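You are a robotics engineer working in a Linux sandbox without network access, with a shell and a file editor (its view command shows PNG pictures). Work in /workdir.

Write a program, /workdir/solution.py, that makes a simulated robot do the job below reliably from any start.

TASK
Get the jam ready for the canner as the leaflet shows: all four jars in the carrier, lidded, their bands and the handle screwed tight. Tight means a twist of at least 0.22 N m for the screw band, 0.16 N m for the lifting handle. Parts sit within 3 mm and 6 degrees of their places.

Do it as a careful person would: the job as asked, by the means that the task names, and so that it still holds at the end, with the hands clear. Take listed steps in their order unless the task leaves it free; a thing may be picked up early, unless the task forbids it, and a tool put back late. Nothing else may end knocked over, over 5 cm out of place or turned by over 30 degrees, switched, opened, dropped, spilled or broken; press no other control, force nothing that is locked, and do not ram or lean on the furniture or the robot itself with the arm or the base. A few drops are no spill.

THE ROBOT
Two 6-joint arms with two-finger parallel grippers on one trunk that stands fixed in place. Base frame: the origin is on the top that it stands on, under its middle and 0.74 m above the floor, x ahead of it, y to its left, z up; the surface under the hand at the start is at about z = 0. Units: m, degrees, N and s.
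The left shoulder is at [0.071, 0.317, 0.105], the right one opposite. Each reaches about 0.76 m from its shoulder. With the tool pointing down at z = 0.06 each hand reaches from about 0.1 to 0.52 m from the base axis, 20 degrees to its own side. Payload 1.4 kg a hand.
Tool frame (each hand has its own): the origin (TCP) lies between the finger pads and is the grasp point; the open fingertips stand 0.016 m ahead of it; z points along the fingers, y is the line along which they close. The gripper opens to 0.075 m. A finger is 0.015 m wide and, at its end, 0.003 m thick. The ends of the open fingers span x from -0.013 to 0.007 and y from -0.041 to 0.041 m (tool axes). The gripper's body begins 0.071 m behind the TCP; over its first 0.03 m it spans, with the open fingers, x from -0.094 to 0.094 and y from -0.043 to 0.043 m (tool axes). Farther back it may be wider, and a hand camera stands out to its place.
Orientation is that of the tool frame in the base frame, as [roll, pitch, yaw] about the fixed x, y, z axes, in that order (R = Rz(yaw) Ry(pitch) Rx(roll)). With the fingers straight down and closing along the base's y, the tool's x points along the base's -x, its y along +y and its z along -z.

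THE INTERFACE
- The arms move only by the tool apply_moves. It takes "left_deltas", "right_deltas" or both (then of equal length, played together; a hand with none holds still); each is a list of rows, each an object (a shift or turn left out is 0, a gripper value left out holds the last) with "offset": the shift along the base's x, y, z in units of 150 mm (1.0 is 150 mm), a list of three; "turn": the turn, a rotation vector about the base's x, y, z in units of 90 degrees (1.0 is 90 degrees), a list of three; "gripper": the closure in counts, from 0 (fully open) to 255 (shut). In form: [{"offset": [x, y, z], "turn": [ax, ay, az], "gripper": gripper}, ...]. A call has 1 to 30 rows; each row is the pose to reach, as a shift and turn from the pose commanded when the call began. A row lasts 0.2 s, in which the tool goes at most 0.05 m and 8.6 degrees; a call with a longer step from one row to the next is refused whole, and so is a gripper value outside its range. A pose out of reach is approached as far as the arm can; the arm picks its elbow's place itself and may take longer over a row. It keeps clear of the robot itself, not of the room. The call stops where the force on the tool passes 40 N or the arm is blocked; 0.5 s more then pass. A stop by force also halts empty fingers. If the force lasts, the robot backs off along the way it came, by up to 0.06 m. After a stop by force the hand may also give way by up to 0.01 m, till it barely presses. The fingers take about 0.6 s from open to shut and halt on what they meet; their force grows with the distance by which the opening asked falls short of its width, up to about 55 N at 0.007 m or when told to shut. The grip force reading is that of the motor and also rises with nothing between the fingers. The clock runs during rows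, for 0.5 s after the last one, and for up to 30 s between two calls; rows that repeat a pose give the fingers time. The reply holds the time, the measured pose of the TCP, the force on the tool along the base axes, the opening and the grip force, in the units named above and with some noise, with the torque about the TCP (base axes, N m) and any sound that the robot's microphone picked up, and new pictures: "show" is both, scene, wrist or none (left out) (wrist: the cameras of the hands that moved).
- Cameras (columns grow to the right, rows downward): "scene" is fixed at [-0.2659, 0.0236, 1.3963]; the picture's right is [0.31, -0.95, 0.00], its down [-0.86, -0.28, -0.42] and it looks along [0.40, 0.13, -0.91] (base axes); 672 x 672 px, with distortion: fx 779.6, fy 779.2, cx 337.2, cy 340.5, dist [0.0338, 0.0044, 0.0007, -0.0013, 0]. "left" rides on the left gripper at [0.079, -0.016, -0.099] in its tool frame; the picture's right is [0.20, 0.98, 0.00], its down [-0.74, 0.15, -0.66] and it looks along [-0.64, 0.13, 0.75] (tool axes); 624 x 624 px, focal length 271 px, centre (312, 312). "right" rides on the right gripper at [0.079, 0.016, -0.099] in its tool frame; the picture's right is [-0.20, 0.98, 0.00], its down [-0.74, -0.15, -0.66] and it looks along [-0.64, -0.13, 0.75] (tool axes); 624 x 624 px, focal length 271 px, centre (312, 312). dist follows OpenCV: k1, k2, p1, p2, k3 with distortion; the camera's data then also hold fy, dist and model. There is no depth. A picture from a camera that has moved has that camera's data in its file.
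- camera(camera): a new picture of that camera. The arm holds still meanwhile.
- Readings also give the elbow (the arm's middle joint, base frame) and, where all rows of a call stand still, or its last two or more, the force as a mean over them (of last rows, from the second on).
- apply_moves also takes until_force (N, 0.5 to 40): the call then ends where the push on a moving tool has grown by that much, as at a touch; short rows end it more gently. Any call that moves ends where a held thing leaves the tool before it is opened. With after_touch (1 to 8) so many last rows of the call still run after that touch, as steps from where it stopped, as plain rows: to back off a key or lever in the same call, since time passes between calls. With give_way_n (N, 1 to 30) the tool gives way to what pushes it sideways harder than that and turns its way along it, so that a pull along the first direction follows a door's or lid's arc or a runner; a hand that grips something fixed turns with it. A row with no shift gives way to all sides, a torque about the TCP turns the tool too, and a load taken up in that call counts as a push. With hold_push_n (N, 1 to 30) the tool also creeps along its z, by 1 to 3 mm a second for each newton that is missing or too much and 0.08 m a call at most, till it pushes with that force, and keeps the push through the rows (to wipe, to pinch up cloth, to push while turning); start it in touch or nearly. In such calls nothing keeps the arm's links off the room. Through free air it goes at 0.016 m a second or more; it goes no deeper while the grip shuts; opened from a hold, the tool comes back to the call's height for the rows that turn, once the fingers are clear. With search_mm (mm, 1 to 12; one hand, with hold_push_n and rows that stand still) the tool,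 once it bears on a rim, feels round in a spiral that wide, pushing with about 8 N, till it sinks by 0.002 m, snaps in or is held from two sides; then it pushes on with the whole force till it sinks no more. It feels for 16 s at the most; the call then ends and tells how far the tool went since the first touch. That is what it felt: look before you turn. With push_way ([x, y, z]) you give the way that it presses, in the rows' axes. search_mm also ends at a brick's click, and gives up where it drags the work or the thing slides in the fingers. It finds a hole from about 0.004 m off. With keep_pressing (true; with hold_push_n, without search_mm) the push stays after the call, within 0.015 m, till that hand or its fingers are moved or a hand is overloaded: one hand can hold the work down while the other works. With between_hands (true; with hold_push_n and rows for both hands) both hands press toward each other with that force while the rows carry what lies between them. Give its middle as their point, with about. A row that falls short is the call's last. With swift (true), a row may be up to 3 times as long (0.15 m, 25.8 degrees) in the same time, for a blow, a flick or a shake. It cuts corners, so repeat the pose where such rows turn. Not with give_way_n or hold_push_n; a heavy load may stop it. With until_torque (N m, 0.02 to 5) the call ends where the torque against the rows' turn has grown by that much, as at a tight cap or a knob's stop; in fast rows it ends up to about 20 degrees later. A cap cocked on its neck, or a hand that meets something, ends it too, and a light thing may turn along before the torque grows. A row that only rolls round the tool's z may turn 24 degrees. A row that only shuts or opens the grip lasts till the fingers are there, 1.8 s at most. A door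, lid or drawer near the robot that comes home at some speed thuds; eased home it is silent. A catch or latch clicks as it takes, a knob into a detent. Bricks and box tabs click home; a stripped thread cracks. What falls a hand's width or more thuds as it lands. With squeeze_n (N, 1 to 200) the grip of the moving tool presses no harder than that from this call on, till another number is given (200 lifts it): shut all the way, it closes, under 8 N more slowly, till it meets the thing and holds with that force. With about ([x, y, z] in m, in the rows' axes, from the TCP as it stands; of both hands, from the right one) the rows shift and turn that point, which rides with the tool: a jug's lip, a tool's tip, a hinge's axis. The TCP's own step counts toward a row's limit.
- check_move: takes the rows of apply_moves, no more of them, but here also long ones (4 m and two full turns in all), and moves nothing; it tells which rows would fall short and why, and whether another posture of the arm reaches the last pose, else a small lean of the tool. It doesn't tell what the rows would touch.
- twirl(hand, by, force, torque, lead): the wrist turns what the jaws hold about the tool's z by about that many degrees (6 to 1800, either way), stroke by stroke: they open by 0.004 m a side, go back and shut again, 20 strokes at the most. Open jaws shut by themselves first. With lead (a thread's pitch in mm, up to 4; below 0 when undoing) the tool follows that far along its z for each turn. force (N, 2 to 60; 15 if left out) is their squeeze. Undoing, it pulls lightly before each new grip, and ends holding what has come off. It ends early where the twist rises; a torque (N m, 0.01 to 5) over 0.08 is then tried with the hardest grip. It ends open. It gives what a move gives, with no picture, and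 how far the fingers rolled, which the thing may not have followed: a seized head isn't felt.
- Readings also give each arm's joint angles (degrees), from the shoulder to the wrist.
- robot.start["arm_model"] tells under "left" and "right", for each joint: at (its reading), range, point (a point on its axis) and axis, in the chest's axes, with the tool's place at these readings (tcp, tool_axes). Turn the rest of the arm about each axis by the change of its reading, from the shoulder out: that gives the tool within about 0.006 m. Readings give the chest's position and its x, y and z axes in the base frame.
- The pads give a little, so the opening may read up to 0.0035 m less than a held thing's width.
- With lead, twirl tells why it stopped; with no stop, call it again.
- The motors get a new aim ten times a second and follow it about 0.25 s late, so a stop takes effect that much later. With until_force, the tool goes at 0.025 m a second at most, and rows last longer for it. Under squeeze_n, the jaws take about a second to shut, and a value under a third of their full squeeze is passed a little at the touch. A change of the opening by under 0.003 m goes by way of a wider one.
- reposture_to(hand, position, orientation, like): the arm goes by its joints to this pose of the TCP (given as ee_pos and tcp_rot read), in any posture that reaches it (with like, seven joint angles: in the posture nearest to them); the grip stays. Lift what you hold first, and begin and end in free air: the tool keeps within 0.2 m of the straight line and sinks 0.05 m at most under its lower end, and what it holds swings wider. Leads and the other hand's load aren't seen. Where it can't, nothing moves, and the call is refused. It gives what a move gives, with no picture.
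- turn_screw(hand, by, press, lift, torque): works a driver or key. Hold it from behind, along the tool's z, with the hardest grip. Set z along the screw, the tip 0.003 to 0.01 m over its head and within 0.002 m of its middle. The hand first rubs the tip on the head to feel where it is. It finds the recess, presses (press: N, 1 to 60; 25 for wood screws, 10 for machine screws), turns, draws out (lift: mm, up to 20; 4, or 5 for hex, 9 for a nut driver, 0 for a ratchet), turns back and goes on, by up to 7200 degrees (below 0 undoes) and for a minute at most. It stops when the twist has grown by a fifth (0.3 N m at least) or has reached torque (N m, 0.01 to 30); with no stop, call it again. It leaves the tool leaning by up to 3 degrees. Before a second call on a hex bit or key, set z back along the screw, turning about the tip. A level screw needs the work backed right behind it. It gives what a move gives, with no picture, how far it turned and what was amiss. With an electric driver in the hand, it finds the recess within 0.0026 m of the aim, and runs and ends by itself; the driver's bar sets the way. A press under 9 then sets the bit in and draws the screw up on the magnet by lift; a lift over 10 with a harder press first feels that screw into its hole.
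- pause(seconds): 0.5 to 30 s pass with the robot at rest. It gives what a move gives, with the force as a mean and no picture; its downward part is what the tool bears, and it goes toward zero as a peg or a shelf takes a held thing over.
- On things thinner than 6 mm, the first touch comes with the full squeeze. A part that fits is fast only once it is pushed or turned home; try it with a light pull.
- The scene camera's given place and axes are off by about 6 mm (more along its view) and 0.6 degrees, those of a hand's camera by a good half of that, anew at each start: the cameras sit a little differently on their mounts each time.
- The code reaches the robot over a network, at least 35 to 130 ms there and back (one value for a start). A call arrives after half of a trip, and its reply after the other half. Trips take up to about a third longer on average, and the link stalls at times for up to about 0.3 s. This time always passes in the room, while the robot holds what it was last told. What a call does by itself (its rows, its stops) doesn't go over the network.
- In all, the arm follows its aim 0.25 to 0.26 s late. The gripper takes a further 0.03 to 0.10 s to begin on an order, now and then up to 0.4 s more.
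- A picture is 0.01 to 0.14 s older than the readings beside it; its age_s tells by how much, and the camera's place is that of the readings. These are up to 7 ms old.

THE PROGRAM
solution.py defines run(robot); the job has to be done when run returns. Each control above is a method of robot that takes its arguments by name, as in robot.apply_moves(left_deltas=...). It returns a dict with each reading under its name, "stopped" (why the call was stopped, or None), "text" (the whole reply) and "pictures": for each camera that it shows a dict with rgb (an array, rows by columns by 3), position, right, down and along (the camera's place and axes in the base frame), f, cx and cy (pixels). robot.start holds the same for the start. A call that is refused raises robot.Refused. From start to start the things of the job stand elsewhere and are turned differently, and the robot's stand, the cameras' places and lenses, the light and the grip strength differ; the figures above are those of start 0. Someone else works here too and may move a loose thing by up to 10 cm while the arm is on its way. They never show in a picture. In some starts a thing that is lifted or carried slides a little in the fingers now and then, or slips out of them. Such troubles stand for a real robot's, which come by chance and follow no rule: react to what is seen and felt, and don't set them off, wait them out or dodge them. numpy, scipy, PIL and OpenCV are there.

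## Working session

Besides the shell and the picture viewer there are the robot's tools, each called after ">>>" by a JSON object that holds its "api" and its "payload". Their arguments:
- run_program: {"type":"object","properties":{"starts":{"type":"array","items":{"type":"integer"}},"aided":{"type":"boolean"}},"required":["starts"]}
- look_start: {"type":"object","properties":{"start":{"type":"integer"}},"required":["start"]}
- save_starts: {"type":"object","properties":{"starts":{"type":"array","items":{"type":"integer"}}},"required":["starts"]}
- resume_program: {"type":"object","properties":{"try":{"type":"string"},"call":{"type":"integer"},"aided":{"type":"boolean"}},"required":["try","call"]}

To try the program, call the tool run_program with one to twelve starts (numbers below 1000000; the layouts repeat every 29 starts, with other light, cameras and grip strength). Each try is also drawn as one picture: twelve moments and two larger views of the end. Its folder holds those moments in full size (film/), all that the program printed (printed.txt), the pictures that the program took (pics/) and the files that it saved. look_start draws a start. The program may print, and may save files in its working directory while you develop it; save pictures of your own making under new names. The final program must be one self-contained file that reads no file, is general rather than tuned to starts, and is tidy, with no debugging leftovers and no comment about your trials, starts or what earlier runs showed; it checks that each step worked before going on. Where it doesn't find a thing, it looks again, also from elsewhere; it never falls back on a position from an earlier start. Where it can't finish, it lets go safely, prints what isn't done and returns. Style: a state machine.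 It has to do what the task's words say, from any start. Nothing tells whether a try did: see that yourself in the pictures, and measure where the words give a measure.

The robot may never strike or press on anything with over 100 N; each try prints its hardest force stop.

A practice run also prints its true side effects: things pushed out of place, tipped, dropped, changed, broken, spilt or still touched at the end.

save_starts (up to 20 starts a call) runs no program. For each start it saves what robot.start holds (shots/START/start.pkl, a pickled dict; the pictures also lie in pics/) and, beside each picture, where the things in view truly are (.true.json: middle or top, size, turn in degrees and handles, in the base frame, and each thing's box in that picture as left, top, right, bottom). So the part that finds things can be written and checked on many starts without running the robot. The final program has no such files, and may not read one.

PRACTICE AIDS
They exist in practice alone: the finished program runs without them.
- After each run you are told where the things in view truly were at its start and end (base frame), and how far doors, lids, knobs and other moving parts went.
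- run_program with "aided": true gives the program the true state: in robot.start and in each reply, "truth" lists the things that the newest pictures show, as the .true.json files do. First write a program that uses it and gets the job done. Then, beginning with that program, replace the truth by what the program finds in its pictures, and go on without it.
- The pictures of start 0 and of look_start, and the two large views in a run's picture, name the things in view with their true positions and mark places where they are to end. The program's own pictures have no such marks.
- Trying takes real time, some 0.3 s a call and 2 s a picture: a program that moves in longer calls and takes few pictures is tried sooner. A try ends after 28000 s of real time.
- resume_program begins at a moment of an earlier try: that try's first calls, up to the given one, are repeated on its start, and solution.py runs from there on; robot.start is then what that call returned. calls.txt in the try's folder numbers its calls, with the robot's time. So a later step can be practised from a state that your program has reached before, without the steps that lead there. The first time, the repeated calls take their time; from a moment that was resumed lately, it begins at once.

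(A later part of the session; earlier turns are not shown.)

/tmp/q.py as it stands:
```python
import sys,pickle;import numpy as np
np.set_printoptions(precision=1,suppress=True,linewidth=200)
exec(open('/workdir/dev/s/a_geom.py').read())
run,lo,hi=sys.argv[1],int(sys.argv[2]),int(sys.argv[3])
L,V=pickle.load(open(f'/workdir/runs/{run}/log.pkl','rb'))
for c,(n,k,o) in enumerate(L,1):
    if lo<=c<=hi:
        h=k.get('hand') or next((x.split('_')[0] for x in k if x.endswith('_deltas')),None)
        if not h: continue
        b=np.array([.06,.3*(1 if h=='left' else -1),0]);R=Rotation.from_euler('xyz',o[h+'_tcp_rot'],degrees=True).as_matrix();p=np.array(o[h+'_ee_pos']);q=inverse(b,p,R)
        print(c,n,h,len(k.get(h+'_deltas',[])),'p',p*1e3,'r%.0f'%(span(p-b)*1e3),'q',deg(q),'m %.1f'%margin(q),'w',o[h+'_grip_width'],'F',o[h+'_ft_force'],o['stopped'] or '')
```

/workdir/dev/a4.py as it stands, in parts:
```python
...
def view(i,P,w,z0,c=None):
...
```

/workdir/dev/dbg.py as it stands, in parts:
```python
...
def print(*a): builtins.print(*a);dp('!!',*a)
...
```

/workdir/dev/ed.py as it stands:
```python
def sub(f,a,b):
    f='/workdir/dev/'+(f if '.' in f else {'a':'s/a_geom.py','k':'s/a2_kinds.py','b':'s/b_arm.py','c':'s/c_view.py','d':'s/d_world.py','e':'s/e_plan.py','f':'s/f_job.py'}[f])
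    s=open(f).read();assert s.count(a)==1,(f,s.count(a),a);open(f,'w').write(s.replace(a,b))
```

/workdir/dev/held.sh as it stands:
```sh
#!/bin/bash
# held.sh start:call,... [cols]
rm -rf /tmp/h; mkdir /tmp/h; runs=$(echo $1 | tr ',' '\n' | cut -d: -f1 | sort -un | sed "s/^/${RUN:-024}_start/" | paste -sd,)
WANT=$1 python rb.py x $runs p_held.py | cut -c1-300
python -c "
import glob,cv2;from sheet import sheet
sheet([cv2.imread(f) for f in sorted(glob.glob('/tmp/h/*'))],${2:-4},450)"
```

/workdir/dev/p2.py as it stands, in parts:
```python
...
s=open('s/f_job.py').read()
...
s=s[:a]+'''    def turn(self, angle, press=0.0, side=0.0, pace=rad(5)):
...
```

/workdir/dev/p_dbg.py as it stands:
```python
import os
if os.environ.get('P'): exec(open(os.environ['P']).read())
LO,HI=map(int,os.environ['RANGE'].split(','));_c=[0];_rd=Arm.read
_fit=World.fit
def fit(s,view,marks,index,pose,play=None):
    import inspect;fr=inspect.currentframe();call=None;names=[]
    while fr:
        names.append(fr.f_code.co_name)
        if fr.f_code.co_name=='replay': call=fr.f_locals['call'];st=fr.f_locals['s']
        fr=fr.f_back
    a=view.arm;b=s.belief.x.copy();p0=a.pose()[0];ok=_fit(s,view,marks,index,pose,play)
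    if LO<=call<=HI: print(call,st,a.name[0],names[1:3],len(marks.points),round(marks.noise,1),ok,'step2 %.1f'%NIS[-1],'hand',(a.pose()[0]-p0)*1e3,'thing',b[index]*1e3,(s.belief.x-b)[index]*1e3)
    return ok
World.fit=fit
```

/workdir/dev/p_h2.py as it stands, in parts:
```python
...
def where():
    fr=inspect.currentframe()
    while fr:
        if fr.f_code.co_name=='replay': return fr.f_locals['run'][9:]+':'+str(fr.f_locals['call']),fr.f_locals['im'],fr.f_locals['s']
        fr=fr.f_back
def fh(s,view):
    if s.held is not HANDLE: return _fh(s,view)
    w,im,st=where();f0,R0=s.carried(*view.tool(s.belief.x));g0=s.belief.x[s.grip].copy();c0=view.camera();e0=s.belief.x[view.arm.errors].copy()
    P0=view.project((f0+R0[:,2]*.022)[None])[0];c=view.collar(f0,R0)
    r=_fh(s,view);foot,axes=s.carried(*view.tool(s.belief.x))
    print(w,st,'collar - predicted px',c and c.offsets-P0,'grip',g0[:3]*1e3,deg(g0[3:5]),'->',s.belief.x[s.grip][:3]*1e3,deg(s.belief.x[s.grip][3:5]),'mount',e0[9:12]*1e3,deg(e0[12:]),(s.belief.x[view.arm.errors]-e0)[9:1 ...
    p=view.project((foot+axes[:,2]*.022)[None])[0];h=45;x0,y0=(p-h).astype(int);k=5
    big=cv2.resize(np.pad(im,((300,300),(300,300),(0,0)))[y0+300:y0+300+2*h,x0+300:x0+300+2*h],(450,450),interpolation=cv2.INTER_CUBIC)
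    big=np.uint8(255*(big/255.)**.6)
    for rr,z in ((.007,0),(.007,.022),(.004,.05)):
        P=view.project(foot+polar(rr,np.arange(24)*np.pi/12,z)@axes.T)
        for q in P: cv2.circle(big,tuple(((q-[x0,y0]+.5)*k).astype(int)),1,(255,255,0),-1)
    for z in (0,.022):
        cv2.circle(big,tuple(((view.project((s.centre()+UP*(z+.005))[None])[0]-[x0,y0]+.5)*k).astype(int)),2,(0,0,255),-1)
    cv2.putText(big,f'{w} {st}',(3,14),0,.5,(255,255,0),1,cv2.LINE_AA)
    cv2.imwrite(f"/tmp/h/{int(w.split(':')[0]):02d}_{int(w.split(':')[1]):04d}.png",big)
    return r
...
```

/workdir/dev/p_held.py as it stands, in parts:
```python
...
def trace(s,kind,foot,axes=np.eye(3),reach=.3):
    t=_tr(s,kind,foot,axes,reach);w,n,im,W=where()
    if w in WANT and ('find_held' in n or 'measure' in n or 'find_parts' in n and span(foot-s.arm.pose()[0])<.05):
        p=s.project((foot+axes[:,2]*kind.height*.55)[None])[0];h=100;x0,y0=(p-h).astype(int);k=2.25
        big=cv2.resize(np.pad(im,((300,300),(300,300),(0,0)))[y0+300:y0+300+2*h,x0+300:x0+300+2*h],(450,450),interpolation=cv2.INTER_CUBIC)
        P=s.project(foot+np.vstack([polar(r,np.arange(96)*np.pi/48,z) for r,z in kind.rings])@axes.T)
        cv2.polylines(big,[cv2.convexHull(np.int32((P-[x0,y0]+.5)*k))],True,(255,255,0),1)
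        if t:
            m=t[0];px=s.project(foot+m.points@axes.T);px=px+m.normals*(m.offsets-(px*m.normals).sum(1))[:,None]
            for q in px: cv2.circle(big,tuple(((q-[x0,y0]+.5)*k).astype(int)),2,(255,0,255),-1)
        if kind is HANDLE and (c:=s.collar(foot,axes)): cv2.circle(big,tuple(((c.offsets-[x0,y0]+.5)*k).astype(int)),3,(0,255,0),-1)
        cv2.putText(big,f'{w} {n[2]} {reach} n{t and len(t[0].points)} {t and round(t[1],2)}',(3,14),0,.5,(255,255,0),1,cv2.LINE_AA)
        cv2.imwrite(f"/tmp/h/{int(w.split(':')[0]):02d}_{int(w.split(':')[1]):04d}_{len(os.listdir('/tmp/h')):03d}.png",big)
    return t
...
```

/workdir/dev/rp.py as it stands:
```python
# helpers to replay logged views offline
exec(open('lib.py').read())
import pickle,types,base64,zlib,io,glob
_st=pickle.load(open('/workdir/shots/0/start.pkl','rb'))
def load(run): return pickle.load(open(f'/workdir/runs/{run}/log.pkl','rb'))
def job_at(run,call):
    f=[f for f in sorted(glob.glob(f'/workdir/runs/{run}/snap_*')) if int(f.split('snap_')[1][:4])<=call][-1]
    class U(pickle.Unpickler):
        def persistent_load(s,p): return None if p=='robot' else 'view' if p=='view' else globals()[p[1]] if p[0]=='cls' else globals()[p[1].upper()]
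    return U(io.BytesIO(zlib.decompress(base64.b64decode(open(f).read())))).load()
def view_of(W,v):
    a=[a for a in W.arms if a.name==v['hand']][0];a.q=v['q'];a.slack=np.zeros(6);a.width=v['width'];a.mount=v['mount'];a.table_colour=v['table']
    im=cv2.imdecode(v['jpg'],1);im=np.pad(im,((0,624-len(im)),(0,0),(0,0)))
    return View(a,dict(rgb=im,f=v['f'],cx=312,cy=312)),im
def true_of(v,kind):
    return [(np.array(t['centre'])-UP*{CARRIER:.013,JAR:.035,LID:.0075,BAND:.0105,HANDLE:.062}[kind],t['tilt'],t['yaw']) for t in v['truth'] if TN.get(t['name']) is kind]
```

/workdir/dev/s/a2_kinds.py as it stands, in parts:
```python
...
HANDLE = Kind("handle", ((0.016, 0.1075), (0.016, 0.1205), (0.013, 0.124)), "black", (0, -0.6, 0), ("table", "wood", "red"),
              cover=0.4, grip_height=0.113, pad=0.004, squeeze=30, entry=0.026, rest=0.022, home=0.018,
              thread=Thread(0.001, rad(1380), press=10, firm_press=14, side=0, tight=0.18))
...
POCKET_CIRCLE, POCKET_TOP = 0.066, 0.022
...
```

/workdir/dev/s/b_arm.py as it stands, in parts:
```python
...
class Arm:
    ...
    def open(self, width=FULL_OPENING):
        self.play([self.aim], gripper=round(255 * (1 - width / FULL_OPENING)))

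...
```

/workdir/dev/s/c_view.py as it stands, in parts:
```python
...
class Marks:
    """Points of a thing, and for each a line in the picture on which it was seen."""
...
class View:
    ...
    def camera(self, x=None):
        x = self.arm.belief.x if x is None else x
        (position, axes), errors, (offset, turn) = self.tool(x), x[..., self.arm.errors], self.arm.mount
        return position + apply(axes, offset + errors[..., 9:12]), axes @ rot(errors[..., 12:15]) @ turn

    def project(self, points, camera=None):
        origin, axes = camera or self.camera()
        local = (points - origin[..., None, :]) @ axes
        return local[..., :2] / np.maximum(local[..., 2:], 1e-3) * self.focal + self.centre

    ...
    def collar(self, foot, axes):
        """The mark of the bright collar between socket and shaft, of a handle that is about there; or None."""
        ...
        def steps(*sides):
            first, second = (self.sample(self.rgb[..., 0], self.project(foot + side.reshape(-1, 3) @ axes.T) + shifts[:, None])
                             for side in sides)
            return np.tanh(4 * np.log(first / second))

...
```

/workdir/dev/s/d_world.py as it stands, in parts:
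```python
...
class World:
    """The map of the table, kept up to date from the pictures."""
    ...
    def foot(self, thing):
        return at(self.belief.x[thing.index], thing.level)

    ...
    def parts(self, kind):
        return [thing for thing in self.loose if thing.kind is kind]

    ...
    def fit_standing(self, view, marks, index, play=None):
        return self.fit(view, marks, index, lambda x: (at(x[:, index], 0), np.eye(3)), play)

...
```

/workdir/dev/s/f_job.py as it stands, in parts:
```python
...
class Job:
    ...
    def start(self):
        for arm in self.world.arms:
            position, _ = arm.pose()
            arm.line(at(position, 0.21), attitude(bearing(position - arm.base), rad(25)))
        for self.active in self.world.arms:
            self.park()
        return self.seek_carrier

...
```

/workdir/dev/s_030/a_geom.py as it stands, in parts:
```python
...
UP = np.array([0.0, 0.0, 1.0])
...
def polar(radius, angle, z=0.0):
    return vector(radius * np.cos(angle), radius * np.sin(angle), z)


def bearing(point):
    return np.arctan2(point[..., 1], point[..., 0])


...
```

```bash
cd /workdir/dev; python - <<'E'
import pickle,glob
print({k for f in glob.glob('/workdir/shots/*/start.pkl') for h in('left','right') for k in pickle.load(open(f,'rb'))['pictures'][h]})
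from ed import sub
sub('c','''        rims = np.minimum(steps(polar(0.0063, arc, 0.022), polar(0.007, arc, 0.0195)).mean(1),
                          steps(polar(0.0047, arc, 0.0233), polar(0.0035, arc, 0.0255)).mean(1))
        radii, heights = np.repeat([0.007, 0.004], 6), np.r_[np.linspace(0.008, 0.02, 6), np.linspace(0.03, 0.05, 6)]''',
'''        rims = np.minimum(steps(polar(0.0063, arc, 0), polar(0.007, arc, -0.0025)).mean(1),
                          steps(polar(0.0047, arc, 0.0013), polar(0.0035, arc, 0.0035)).mean(1))
        radii, heights = np.repeat([0.007, 0.004], 6), np.r_[np.linspace(-0.014, -0.002, 6), np.linspace(0.008, 0.028, 6)]''')
sub('c','''        facing = bearing(axes.T @ (self.camera()[0] - foot))
''','''        middle, facing = foot + axes[:, 2] * COLLAR_HEIGHT, bearing(axes.T @ (self.camera()[0] - foot))
''')
sub('c','''self.project(foot + side.reshape(-1, 3) @ axes.T) + shifts[:, None])
                             for side in sides)
            return np.tanh(4 * np.log(first / second))''','''self.project(middle + side.reshape(-1, 3) @ axes.T) + shifts[:, None])
                             for side in sides)
            return np.tanh(4 * np.log((first + 0.01) / (second + 0.01)))''')
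sub('c','''        middle = np.array([[0, 0, 0.022]] * 2)
        return Marks(middle, np.eye(2), self.project(foot + middle @ axes.T)[0] + shifts[scores.argmax()], 0.6, False)''',
'''        return Marks(np.tile(UP * COLLAR_HEIGHT, (2, 1)), np.eye(2), self.project(middle[None])[0] + shifts[scores.argmax()], 0.6, False)''')
sub('k','POCKET_CIRCLE, POCKET_TOP = 0.066, 0.022','POCKET_CIRCLE, POCKET_TOP, COLLAR_HEIGHT = 0.066, 0.022, 0.0258')
sub('d','''            thing.clearest, thing.seen_in = max(thing.clearest, share), view
''','''            if kind is HANDLE and (collar := view.collar(self.foot(thing), np.eye(3))):
                self.fit_standing(view, collar, thing.index)
            thing.clearest, thing.seen_in = max(thing.clearest, share), view
''')
E
sed -i 's/\*\.022/*COLLAR_HEIGHT/g; s/(.007,.022)/(.007,COLLAR_HEIGHT)/' p_h2.py
cat >> p_h2.py <<'E'
_fp=World.find_parts
def fp(s,view,kind):
    _fp(s,view,kind)
    if kind is HANDLE:
        fr=inspect.currentframe()
        while fr.f_code.co_name!='replay': fr=fr.f_back
        v=fr.f_locals['v']
        if v['job'][0]=='handle' and v['state']=='approach':
            for t in s.parts(HANDLE): print(where()[0],'approach',t.seen_in is view,(s.foot(t)-true_of(v,HANDLE)[0][0])*1e3,flush=True)
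World.find_parts=fp
E
rm -rf /tmp/h; mkdir /tmp/h; time python rb.py x 0,1,2,3,10 p_h2.py | cut -c1-250 | sort -s -t: -k1,1n
```

```text
{'down', 'right', 'rgb', 'position', 'along', 'f', 'cy', 'age_s', 'cx'}
0:476 approach True [1.29 2.07 0.  ]
0:477 approach True [1.45 2.59 0.  ]
0:480 lift collar - predicted px [ 2. -1.] grip [-0.25  0.    4.33] [ 0.   21.74] -> [0.96 0.03 3.5 ] [-0.61 21.66] mount [ 1.73  0.1  -2.98] [-0.14 -0.1   0.  ] [-0.03 -0.05  0.04]
0:482 carry collar - predicted px [0.5 1. ] grip [0.99 0.03 3.49] [-0.61 21.67] -> [0.82 0.04 3.45] [-0.75 21.49] mount [ 1.74  0.09 -2.98] [-0.13 -0.09 -0.01] [-0.   -0.01 -0.  ]
jar 21 mean [ 0.4  0.2 -0.2] sd [1.  0.7 1.5] rms xy 1.33 worst [('0:106', 4.3), ('1:98', 1.8), ('1:78', 1.7), ('1:63', 1.7), ('0:101', 1.3)]
    not found [] tilt off [('0:105', 4.2, 1), ('1:98', 5.2, 1)]
lid 20 mean [ 0.  -0.3 -0.1] sd [1.1 0.9 1.2] rms xy 1.45 worst [('1:154', 3.2), ('1:172', 2.5), ('2:135', 2.3), ('3:181', 2.2), ('1:117', 2.0)]
    not found ['3:181'] tilt off []
band 20 mean [ 0.6 -0.1 -0.2] sd [0.8 0.6 1.1] rms xy 1.13 worst [('3:244', 2.5), ('1:193', 1.7), ('1:401', 1.5), ('3:388', 1.2), ('1:273', 1.2)]
    not found [] tilt off []
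handle 8 mean [-1.8 -0.1  0.6] sd [1.6 0.4 1.3] rms xy 2.40 worst [('2:456', 3.5), ('2:446', 3.3), ('2:471', 3.3), ('2:465', 3.2), ('10:421', 1.1)]
    not found [] tilt off []
no carrier ['2:446', '2:471']
unseen []
ghosts [('1:233', [('lid', array([233., 224.]))]), ('2:506', [('handle', array([183.,  11.]))]), ('2:531', [('handle', array([182.,  11.]))]), ('2:556', [('handle', array([183.,  11.]))])]
check alarms [('1:231', 'band', True, True, 0), ('1:233', 'band', True, True, 0), ('1:234', 'band', True, True, 0), ('3:189', 'lid', True, True, 10), ('3:535', 'handle', True, True, 0), ('10:281', 'band', True, True, 0)]
fits 1149 mean step^2 4.08 gated 26
errors mean [ 0.1  0.6 -0.1  0.6  0.3 -0.6  0.9 -0.1 -1.1  2.5  0.4 -0.4 -0.1 -0.1  0. ] 
 sd [0.4 0.3 0.3 2.6 1.1 2.2 1.6 1.  1.8 2.7 2.1 2.7 0.3 0.2 0.2]
grip [ 0.6 -0.   0.2] [1.4 0.1 1.6]
1:442 approach True [1.12 1.18 0.  ]
1:443 approach True [0.29 0.63 0.  ]
1:447 lift collar - predicted px [ 3.  -0.5] grip [-0.97  0.    6.79] [ 0.   21.83] -> [-0.62 -0.01  6.68] [-1.18 22.14] mount [ 0.11 -1.37 -2.69] [-0.62 -0.36  0.41] [-0.03 -0.1  -0.  ]
1:449 carry collar - predicted px [ 0.5 -0.5] grip [-0.61 -0.01  6.68] [-1.19 22.14] -> [-0.64 -0.1   6.61] [-1.35 22.24] mount [ 0.11 -1.48 -2.69] [-0.61 -0.37  0.33] [-0.    0.01  0.01]
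2:439 approach True [-3.32 -0.03  0.  ]
2:440 approach True [-6.3  -1.12  0.  ]
2:444 lift collar - predicted px [-0.5  4.5] grip [-2.73  0.    4.14] [ 0.  28.6] -> [-3.26  0.16  4.21] [-0.32 27.22] mount [ 3.82 -3.9  -5.18] [ 0.03 -0.31  0.06] [-0.02 -0.05 -0.02]
2:446 carry collar - predicted px [ 0.  -0.5] grip [-3.26  0.16  4.21] [-0.32 27.22] -> [-2.21  0.21  2.29] [-0.22 26.82] mount [ 3.81 -3.96 -5.2 ] [ 0.03 -0.3   0.03] [-0.01  0.02  0.09]
2:455 recover collar - predicted px [ 0.  -1.5] grip [-2.21  0.21  2.29] [-0.22 26.82] -> [-2.24  0.16  2.95] [-0.22 27.23] mount [ 3.79 -3.94 -5.11] [ 0.03 -0.29  0.05] [ 0.01  0.02 -0.01]
2:456 carry collar - predicted px [ 0. -1.] grip [-2.26  0.16  2.95] [-0.23 27.23] -> [-2.26  0.14  2.95] [-0.24 27.57] mount [ 3.76 -3.96 -5.13] [ 0.01 -0.29  0.05] [ 0.    0.01 -0.  ]
2:463 recover collar - predicted px [-0.5  0. ] grip [-2.26  0.14  2.95] [-0.24 27.57] -> [-2.34  0.13  3.06] [-0.23 27.58] mount [ 3.76 -3.94 -5.14] [ 0.01 -0.28  0.07] [ 0.  0. -0.]
2:465 carry collar - predicted px [-0.5  0. ] grip [-2.37  0.14  3.11] [-0.2  27.58] -> [-2.39  0.13  3.17] [-0.18 27.51] mount [ 3.7  -3.95 -5.08] [ 0.02 -0.28  0.03] [0. 0. 0.]
2:470 recover collar - predicted px [-0.5 -0.5] grip [-2.4   0.13  3.18] [-0.19 27.51] -> [-2.37  0.13  3.17] [-0.16 27.77] mount [ 3.69 -3.96 -5.07] [ 0.02 -0.28  0.04] [0.   0.01 0.  ]
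2:471 carry collar - predicted px [-0.5 -0.5] grip [-2.37  0.13  3.17] [-0.16 27.77] -> [-2.32  0.12  3.06] [-0.14 27.78] mount [ 3.69 -3.95 -5.07] [ 0.02 -0.28  0.04] [0. 0. 0.]
2:481 recover collar - predicted px [ 0.5 -4. ] grip [-2.32  0.12  3.06] [-0.14 27.78] -> [-1.87  0.12  2.63] [-0.12 28.85] mount [ 3.69 -3.95 -5.06] [ 0.02 -0.28  0.04] [0.   0.01 0.  ]
2:483 carry collar - predicted px [-0.5  0. ] grip [-1.87  0.12  2.62] [-0.12 28.85] -> [-1.81  0.12  2.27] [-0.12 29.  ] mount [ 3.67 -4.   -5.07] [ 0.   -0.27  0.03] [0. 0. 0.]
2:511 approach False [ 40.   -57.96  50.  ]
2:536 approach False [ 38.91 -57.73  50.  ]
3:428 approach True [-0.75  2.56  0.  ]
3:429 approach True [-0.14  1.52  0.  ]
3:433 lift collar - predicted px [ 3. -2.] grip [-0.46 -0.    4.93] [ 0.   21.53] -> [ 0.36 -0.11  3.01] [-0.8  22.26] mount [0.32 1.46 4.32] [-0.29 -0.29  0.26] [ 0.   -0.03  0.14]
3:435 carry collar - predicted px [1. 1.] grip [ 0.37 -0.11  3.01] [-0.8  22.27] -> [ 0.6  -0.2   2.67] [-1.08 21.94] mount [0.32 1.42 4.45] [-0.28 -0.29  0.22] [-0.01 -0.01  0.02]
10:415 approach True [-0.13 -0.37  0.  ]
10:416 approach True [-1.07  0.23  0.  ]
10:419 lift collar - predicted px [2.  1.5] grip [1.81 0.   5.89] [ 0.   21.62] -> [1.45 0.13 5.6 ] [-0.74 21.52] mount [ 4.37  1.46 -0.51] [-0.34 -0.03  0.01] [ 0.   -0.07  0.02]
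10:421 carry collar - predicted px [ 0.5 -1.5] grip [1.46 0.13 5.61] [-0.73 21.52] -> [ 1.53 -0.08  5.85] [-0.91 21.92] mount [ 4.36  1.4  -0.5 ] [-0.34 -0.03 -0.04] [ 0.    0.03 -0.  ]
real	0m40.818s
user	1m15.691s
sys	0m1.229s
```

```bash
cd /workdir/dev; python - <<'E'
import pickle,numpy as np
np.set_printoptions(precision=1,suppress=True,linewidth=200)
R=pickle.load(open('/tmp/rb_x.pkl','rb'))
for r in R:
    if 'rel' in r and (r['kind']=='handle' or r['run'].endswith('t2')): print(r['run'],r['call'],r['kind'],r['hand'],'r%.0f lean %.0f'%(r['r']*1e3,r['lean']),np.array([r['rel']@r['radial'],np.cross(r['radial'],r['rel'])[2],r['rel'][2]]),r['car'],'tilt %.1f'%r['tilt'],r['truetilt'],r['grip'][:3]*1e3)
E
python /tmp/q.py 024_start2 437 470
```

```text
024_start0 482 handle left r357 lean 20 [-0.5 -0.3 -0.4] True tilt 2.0 2 [0.8 0.  3.5]
024_start1 449 handle left r251 lean 20 [-0.2 -0.7 -0. ] True tilt 2.5 3 [-0.6 -0.1  6.6]
024_start2 46 jar left r395 lean 15 [0.2 0.5 0.5] True tilt 0.4 0 [-0.9  0.1  3. ]
024_start2 63 jar left r377 lean 15 [-0.6  1.   0. ] True tilt 0.4 0 [-1.2  0.1  5.2]
024_start2 79 jar left r309 lean 16 [ 0.3  0.1 -0.6] True tilt 1.0 0 [ 0.1 -0.   4.5]
024_start2 93 jar left r287 lean -0 [-0.1 -0.2 -0.5] True tilt 0.4 0 [ 0.8 -0.1  3.7]
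024_start2 113 lid left r396 lean 15 [ 0.2  0.8 -0.4] True tilt 0.4 0 [ 0.8 -0.1 10.6]
024_start2 135 lid left r307 lean 21 [ 2.   1.1 -1.6] True tilt 0.5 1 [-0.4  0.2 10. ]
024_start2 156 lid left r281 lean 14 [ 1. -0. -0.] True tilt 0.4 1 [-0.8  0.  14.9]
024_start2 194 lid left r375 lean 15 [ 0.6  0.1 -0.3] True tilt 1.0 0 [-0.3  0.1 13.7]
024_start2 208 band left r309 lean 14 [ 0.7 -0.6  0.4] True tilt 0.7 1 [-0.2 -0.2  8.3]
024_start2 257 band left r396 lean 14 [0.1 0.  1.1] True tilt 0.4 1 [-1.4 -0.1  5.8]
024_start2 333 band left r284 lean 14 [ 0.5 -0.3  1.7] True tilt 0.9 1 [ 0.3 -0.2  7.7]
024_start2 401 band left r377 lean 14 [ 0.7 -0.6 -0.3] True tilt 0.6 1 [ 0.9 -0.1  6.4]
024_start2 446 handle left r331 lean 25 [-3.3  0.   3.1] False tilt 2.2 4 [-2.2  0.2  2.3]
024_start2 456 handle left r335 lean 26 [-3.4 -0.3  1.2] True tilt 2.0 3 [-2.3  0.1  2.9]
024_start2 465 handle left r335 lean 25 [-3.2 -0.1  1.3] True tilt 2.0 4 [-2.4  0.1  3.2]
024_start2 471 handle left r333 lean 25 [-3.2 -0.2  1.4] False tilt 2.4 4 [-2.3  0.1  3.1]
024_start3 435 handle left r285 lean 20 [ 0.6  0.6 -0.7] True tilt 1.9 2 [ 0.6 -0.2  2.7]
024_start10 421 handle left r338 lean 20 [-1.   0.3 -1. ] True tilt 1.9 2 [ 1.5 -0.1  5.8]
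437 apply_moves left 8 p [431.6 244.4 134.4] r376 q [ -7.3  16.5  83.   64.3  -9.  -24.6] m 23.7 w 0.0691 F [-0.3, -1.1, -1.0] 
438 apply_moves left 1 p [431.8 244.1 134.9] r376 q [ -7.5  16.4  82.9  64.2  -8.7 -24.5] m 23.8 w 0.0502 F [1.7, -0.2, -1.4] 
439 apply_moves left 18 p [565.4 397.2 194.8] r515 q [11.9 44.5 28.9 74.1 -1.9  4.7] m 3.4 w 0.0502 F [-4.3, -1.1, -2.2] 
440 apply_moves left 6 p [568.1 394.1 160.9] r517 q [11.5 38.4 48.1 61.1 -1.7  4.9] m 13.0 w 0.0502 F [4.0, 0.6, 1.6] 
441 apply_moves left 7 p [562.4 392.6 158.5] r511 q [11.4 36.  52.7 58.8 -1.9  4.4] m 15.3 w 0.0502 F [-2.0, 0.0, -1.2] 
442 apply_moves left 7 p [562.  392.  124.5] r510 q [11.5 34.5 62.7 50.7 -2.   5.1] m 20.4 w 0.0502 F [4.1, 1.4, 0.7] 
443 apply_moves left 2 p [562.1 391.9 124. ] r510 q [11.4 34.5 62.8 50.7 -2.   5.1] m 20.4 w 0.0311 F [-1.3, -0.8, -0.5] 
444 apply_moves left 7 p [559.8 392.8 139. ] r508 q [11.5 34.9 58.6 54.8 -1.7  5.1] m 18.3 w 0.0311 F [-4.9, -0.9, -3.3] 
445 apply_moves left 22 p [371.8 201.4 175.4] r327 q [-16.4  -2.1  96.5  59.1  -1.1   4.7] m 28.9 w 0.0311 F [2.9, 0.7, 0.9] 
446 apply_moves left 6 p [375.9 200.5 156.8] r331 q [-16.3  -3.3 102.3  52.7  -1.1   4.7] m 35.3 w 0.0311 F [2.6, -0.7, 0.6] 
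447 apply_moves left 4 p [377.  200.6 150.8] r332 q [-15.7  -3.2 103.7  51.2  -2.3   4.6] m 36.8 w 0.0311 F [2.4, -0.8, -0.5] 
448 apply_moves left 7 p [377.2 199.4 150.3] r333 q [-15.9  -3.2 103.9  51.   -2.1   5. ] m 37.0 w 0.0311 F [-0.5, 0.8, -0.8] 
449 apply_moves left 7 p [377.  198.9 150.3] r333 q [-16.   -3.2 103.8  51.   -2.1   4.6] m 37.0 w 0.0311 F [0.7, -0.4, 0.1] 
450 apply_moves left 7 p [378.2 198.8 150.7] r334 q [-16.   -3.1 103.7  50.9  -2.2   4.2] m 37.1 w 0.0311 F [-1.2, 0.1, -1.3] 
451 apply_moves left 7 p [377.7 198.9 150.6] r333 q [-16.   -3.1 103.7  51.   -2.2   4.1] m 37.0 w 0.0311 F [-1.0, 0.5, -1.9] 
452 apply_moves left 7 p [378.2 198.9 151.1] r334 q [-16.   -3.2 103.7  50.8  -2.2   4. ] m 37.2 w 0.0311 F [0.3, -0.2, -0.6] 
453 apply_moves left 2 p [377.6 200.6 148.7] r333 q [-15.6  -3.5 104.6  50.2  -2.4   4.5] m 37.8 w 0.0311 F [1.5, 0.0, 2.9] 
454 apply_moves left 5 p [376.5 200.7 147.9] r332 q [-15.6  -4.4 105.9  49.1  -2.3   4.6] m 38.9 w 0.0311 F [0.8, 1.1, 8.0] 
455 apply_moves left 7 p [373.3 200.  161.2] r329 q [-16.1  -3.9 101.9  53.5  -1.8   4.8] m 34.5 w 0.0311 F [-0.8, 1.6, -2.4] 
456 apply_moves left 18 p [381.2 192.7 156.9] r339 q [-22.    2.6  95.3  63.5  19.6  57.4] m 24.5 w 0.0311 F [2.0, -1.1, -0.3] 
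457 apply_moves left 4 p [382.1 195.6 148.1] r339 q [-21.5   2.4  97.4  61.5  19.5  57.1] m 26.5 w 0.0311 F [1.4, -1.5, 0.9] 
458 apply_moves left 7 p [383.3 193.4 148.1] r340 q [-21.6   2.4  97.6  61.3  19.6  59.7] m 26.7 w 0.0311 F [0.4, 0.2, -1.0] 
459 apply_moves left 7 p [382.8 193.3 149.9] r340 q [-21.7   2.1  97.5  61.4  19.7  59.7] m 26.6 w 0.0311 F [1.5, -0.6, -0.4] 
460 apply_moves left 7 p [382.7 194.  149.6] r340 q [-21.8   2.1  97.6  61.4  20.   59.7] m 26.6 w 0.0311 F [-0.6, 0.1, -1.4] 
461 apply_moves left 2 p [382.2 195.3 146.9] r339 q [-21.5   1.7  98.6  60.3  19.5  57.5] m 27.7 w 0.0311 F [1.1, -1.0, 1.3] 
462 apply_moves left 5 p [381. 195. 146.] r338 q [-21.6   1.   99.6  59.4  19.4  57.2] m 28.6 w 0.0311 F [0.6, -0.3, 5.5] 
463 apply_moves left 7 p [378.3 193.3 159.2] r336 q [-22.3   2.2  95.2  64.2  20.   57.2] m 23.8 w 0.0311 F [-1.9, 0.9, -2.4] 
464 apply_moves left 22 p [378.5 207.3 156.1] r332 q [-10.4   3.1  95.   64.3 -22.5 -47.9] m 23.7 w 0.0311 F [2.1, -0.4, 0.5] 
465 apply_moves left 4 p [378.9 207.3 156.1] r332 q [-10.4   3.   95.   64.1 -22.5 -47.9] m 23.9 w 0.0311 F [2.2, -1.5, 0.5] 
466 apply_moves left 4 p [378.6 206.3 151. ] r332 q [-10.4   3.1  96.2  63.1 -22.9 -48. ] m 24.9 w 0.0311 F [2.4, 0.8, -0.8] 
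467 apply_moves left 7 p [379.4 205.9 150.6] r333 q [-10.6   3.1  96.3  63.  -22.8 -49.3] m 25.0 w 0.0311 F [-0.7, -0.6, -1.7] 
468 apply_moves left 2 p [378.6 206.9 147.5] r332 q [-10.2   2.8  97.3  62.  -23.  -47.9] m 26.0 w 0.0311 F [2.6, -0.2, 2.5] 
469 apply_moves left 5 p [377.7 207.2 146.8] r331 q [-10.2   2.2  98.2  61.4 -23.1 -47.9] m 26.6 w 0.0311 F [0.6, -0.5, 6.3] 
470 apply_moves left 7 p [376.2 208.6 163.2] r329 q [-10.3   2.2  94.4  65.2 -22.6 -48. ] m 22.8 w 0.0311 F [-2.8, 0.0, -2.8] 
```

```bash
cd /workdir/dev; sed -i 's/foot+axes\[:,2\]\*kind.height\*.55/foot+axes[:,2]*kind.height*.9/; s/h=100;/h=60;/; s/k=2.25/k=3.75/' p_held.py; ./held.sh 2:439,2:440,2:444,2:446,0:476,0:477,0:480,0:482,10:415,10:416,10:419,10:421 5 >/dev/null; ls /tmp/h; RANGE=436,446 python rb.py x 2 p_dbg.py | cut -c1-200 | head -40
```

```text
00_0476_002.png
00_0476_003.png
00_0477_006.png
00_0477_007.png
00_0480_009.png
00_0482_010.png
02_0439_000.png
02_0439_001.png
02_0440_004.png
02_0440_005.png
02_0444_008.png
02_0446_011.png
10_0415_012.png
10_0415_013.png
10_0416_014.png
10_0416_015.png
10_0419_016.png
10_0421_017.png
437 check l ['fit_dots', 'find_carrier'] 14 0.3 True step2 3.9 hand [ 0.18 -0.1   0.01] thing [384.57 200.85 -55.86] [-0.01  0.01 -0.11]
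439 approach l ['fit_standing', 'find_parts'] 39 1.6 True step2 2.4 hand [-0.09 -0.03  0.11] thing [563.01 391.91] [3.04 1.23]
439 approach l ['fit_standing', 'find_parts'] 2 0.6 True step2 0.8 hand [ 0.01 -0.   -0.2 ] thing [566.05 393.14] [-0.37 -0.18]
440 approach l ['fit_standing', 'find_parts'] 38 2.6 True step2 7.9 hand [-0.06  0.02  0.47] thing [565.68 392.97] [-5.04 -1.78]
440 approach l ['fit_standing', 'find_parts'] 2 0.6 True step2 9.6 hand [-0.03 -0.    0.54] thing [560.64 391.19] [2.06 0.69]
444 lift l ['find_held', 'replay'] 24 0.7 True step2 1.9 hand [-0.01  0.01  0.06] thing [ -2.73   0.     4.14   0.   499.25   0.  ] [ 0.26  0.16 -0.82 -5.77 -8.91  0.  ]
444 lift l ['find_held', 'replay'] 2 0.6 True step2 2.6 hand [ 0.   -0.01 -0.05] thing [ -2.47   0.16   3.32  -5.77 490.34   0.  ] [ -0.79  -0.     0.89   0.13 -15.28   0.  ]
446 carry l ['find_held', 'replay'] 23 0.7 True step2 10.2 hand [-0.01  0.01  0.06] thing [ -3.26   0.16   4.21  -5.64 475.06   0.  ] [  0.74   0.06  -1.62  -0.14 -15.36   0.  ]
446 carry l ['find_held', 'replay'] 2 0.6 True step2 2.2 hand [-0.    0.    0.01] thing [ -2.53   0.22   2.59  -5.78 459.69   0.  ] [ 0.31 -0.01 -0.3   2.02  8.46  0.  ]
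jar 4 mean [-0.1  0.3 -0.1] sd [0.3 0.5 0.4] rms xy 0.66 worst [('2:63', 1.1), ('2:46', 0.6), ('2:79', 0.3), ('2:93', 0.2)]
    not found [] tilt off []
lid 4 mean [ 1.   0.5 -0.6] sd [0.7 0.5 0.6] rms xy 1.36 worst [('2:135', 2.3), ('2:156', 1.0), ('2:113', 0.9), ('2:194', 0.6)]
    not found [] tilt off []
band 4 mean [ 0.5 -0.4  0.7] sd [0.3 0.2 0.7] rms xy 0.71 worst [('2:401', 0.9), ('2:208', 0.9), ('2:333', 0.6), ('2:257', 0.1)]
    not found [] tilt off []
handle 4 mean [-3.3 -0.2  1.8] sd [0.1 0.1 0.8] rms xy 3.30 worst [('2:456', 3.5), ('2:446', 3.3), ('2:471', 3.3), ('2:465', 3.2)]
    not found [] tilt off []
no carrier ['2:446', '2:471']
unseen []
ghosts [('2:506', [('handle', array([183.,  11.]))]), ('2:531', [('handle', array([182.,  11.]))]), ('2:556', [('handle', array([183.,  11.]))])]
check alarms []
fits 287 mean step^2 3.39 gated 6
errors mean [ 0.1  0.6 -0.4  0.5  1.  -4.   0.5 -0.5 -0.7  5.9 -0.5 -3.5 -0.1 -0.2  0.1] 
 sd [0.1 0.  0.4 2.9 0.2 1.7 2.1 1.  0.3 2.3 3.5 1.6 0.1 0.  0. ]
grip [-0.1 -0.  -0.4] [1.1 0.1 1.3]
```

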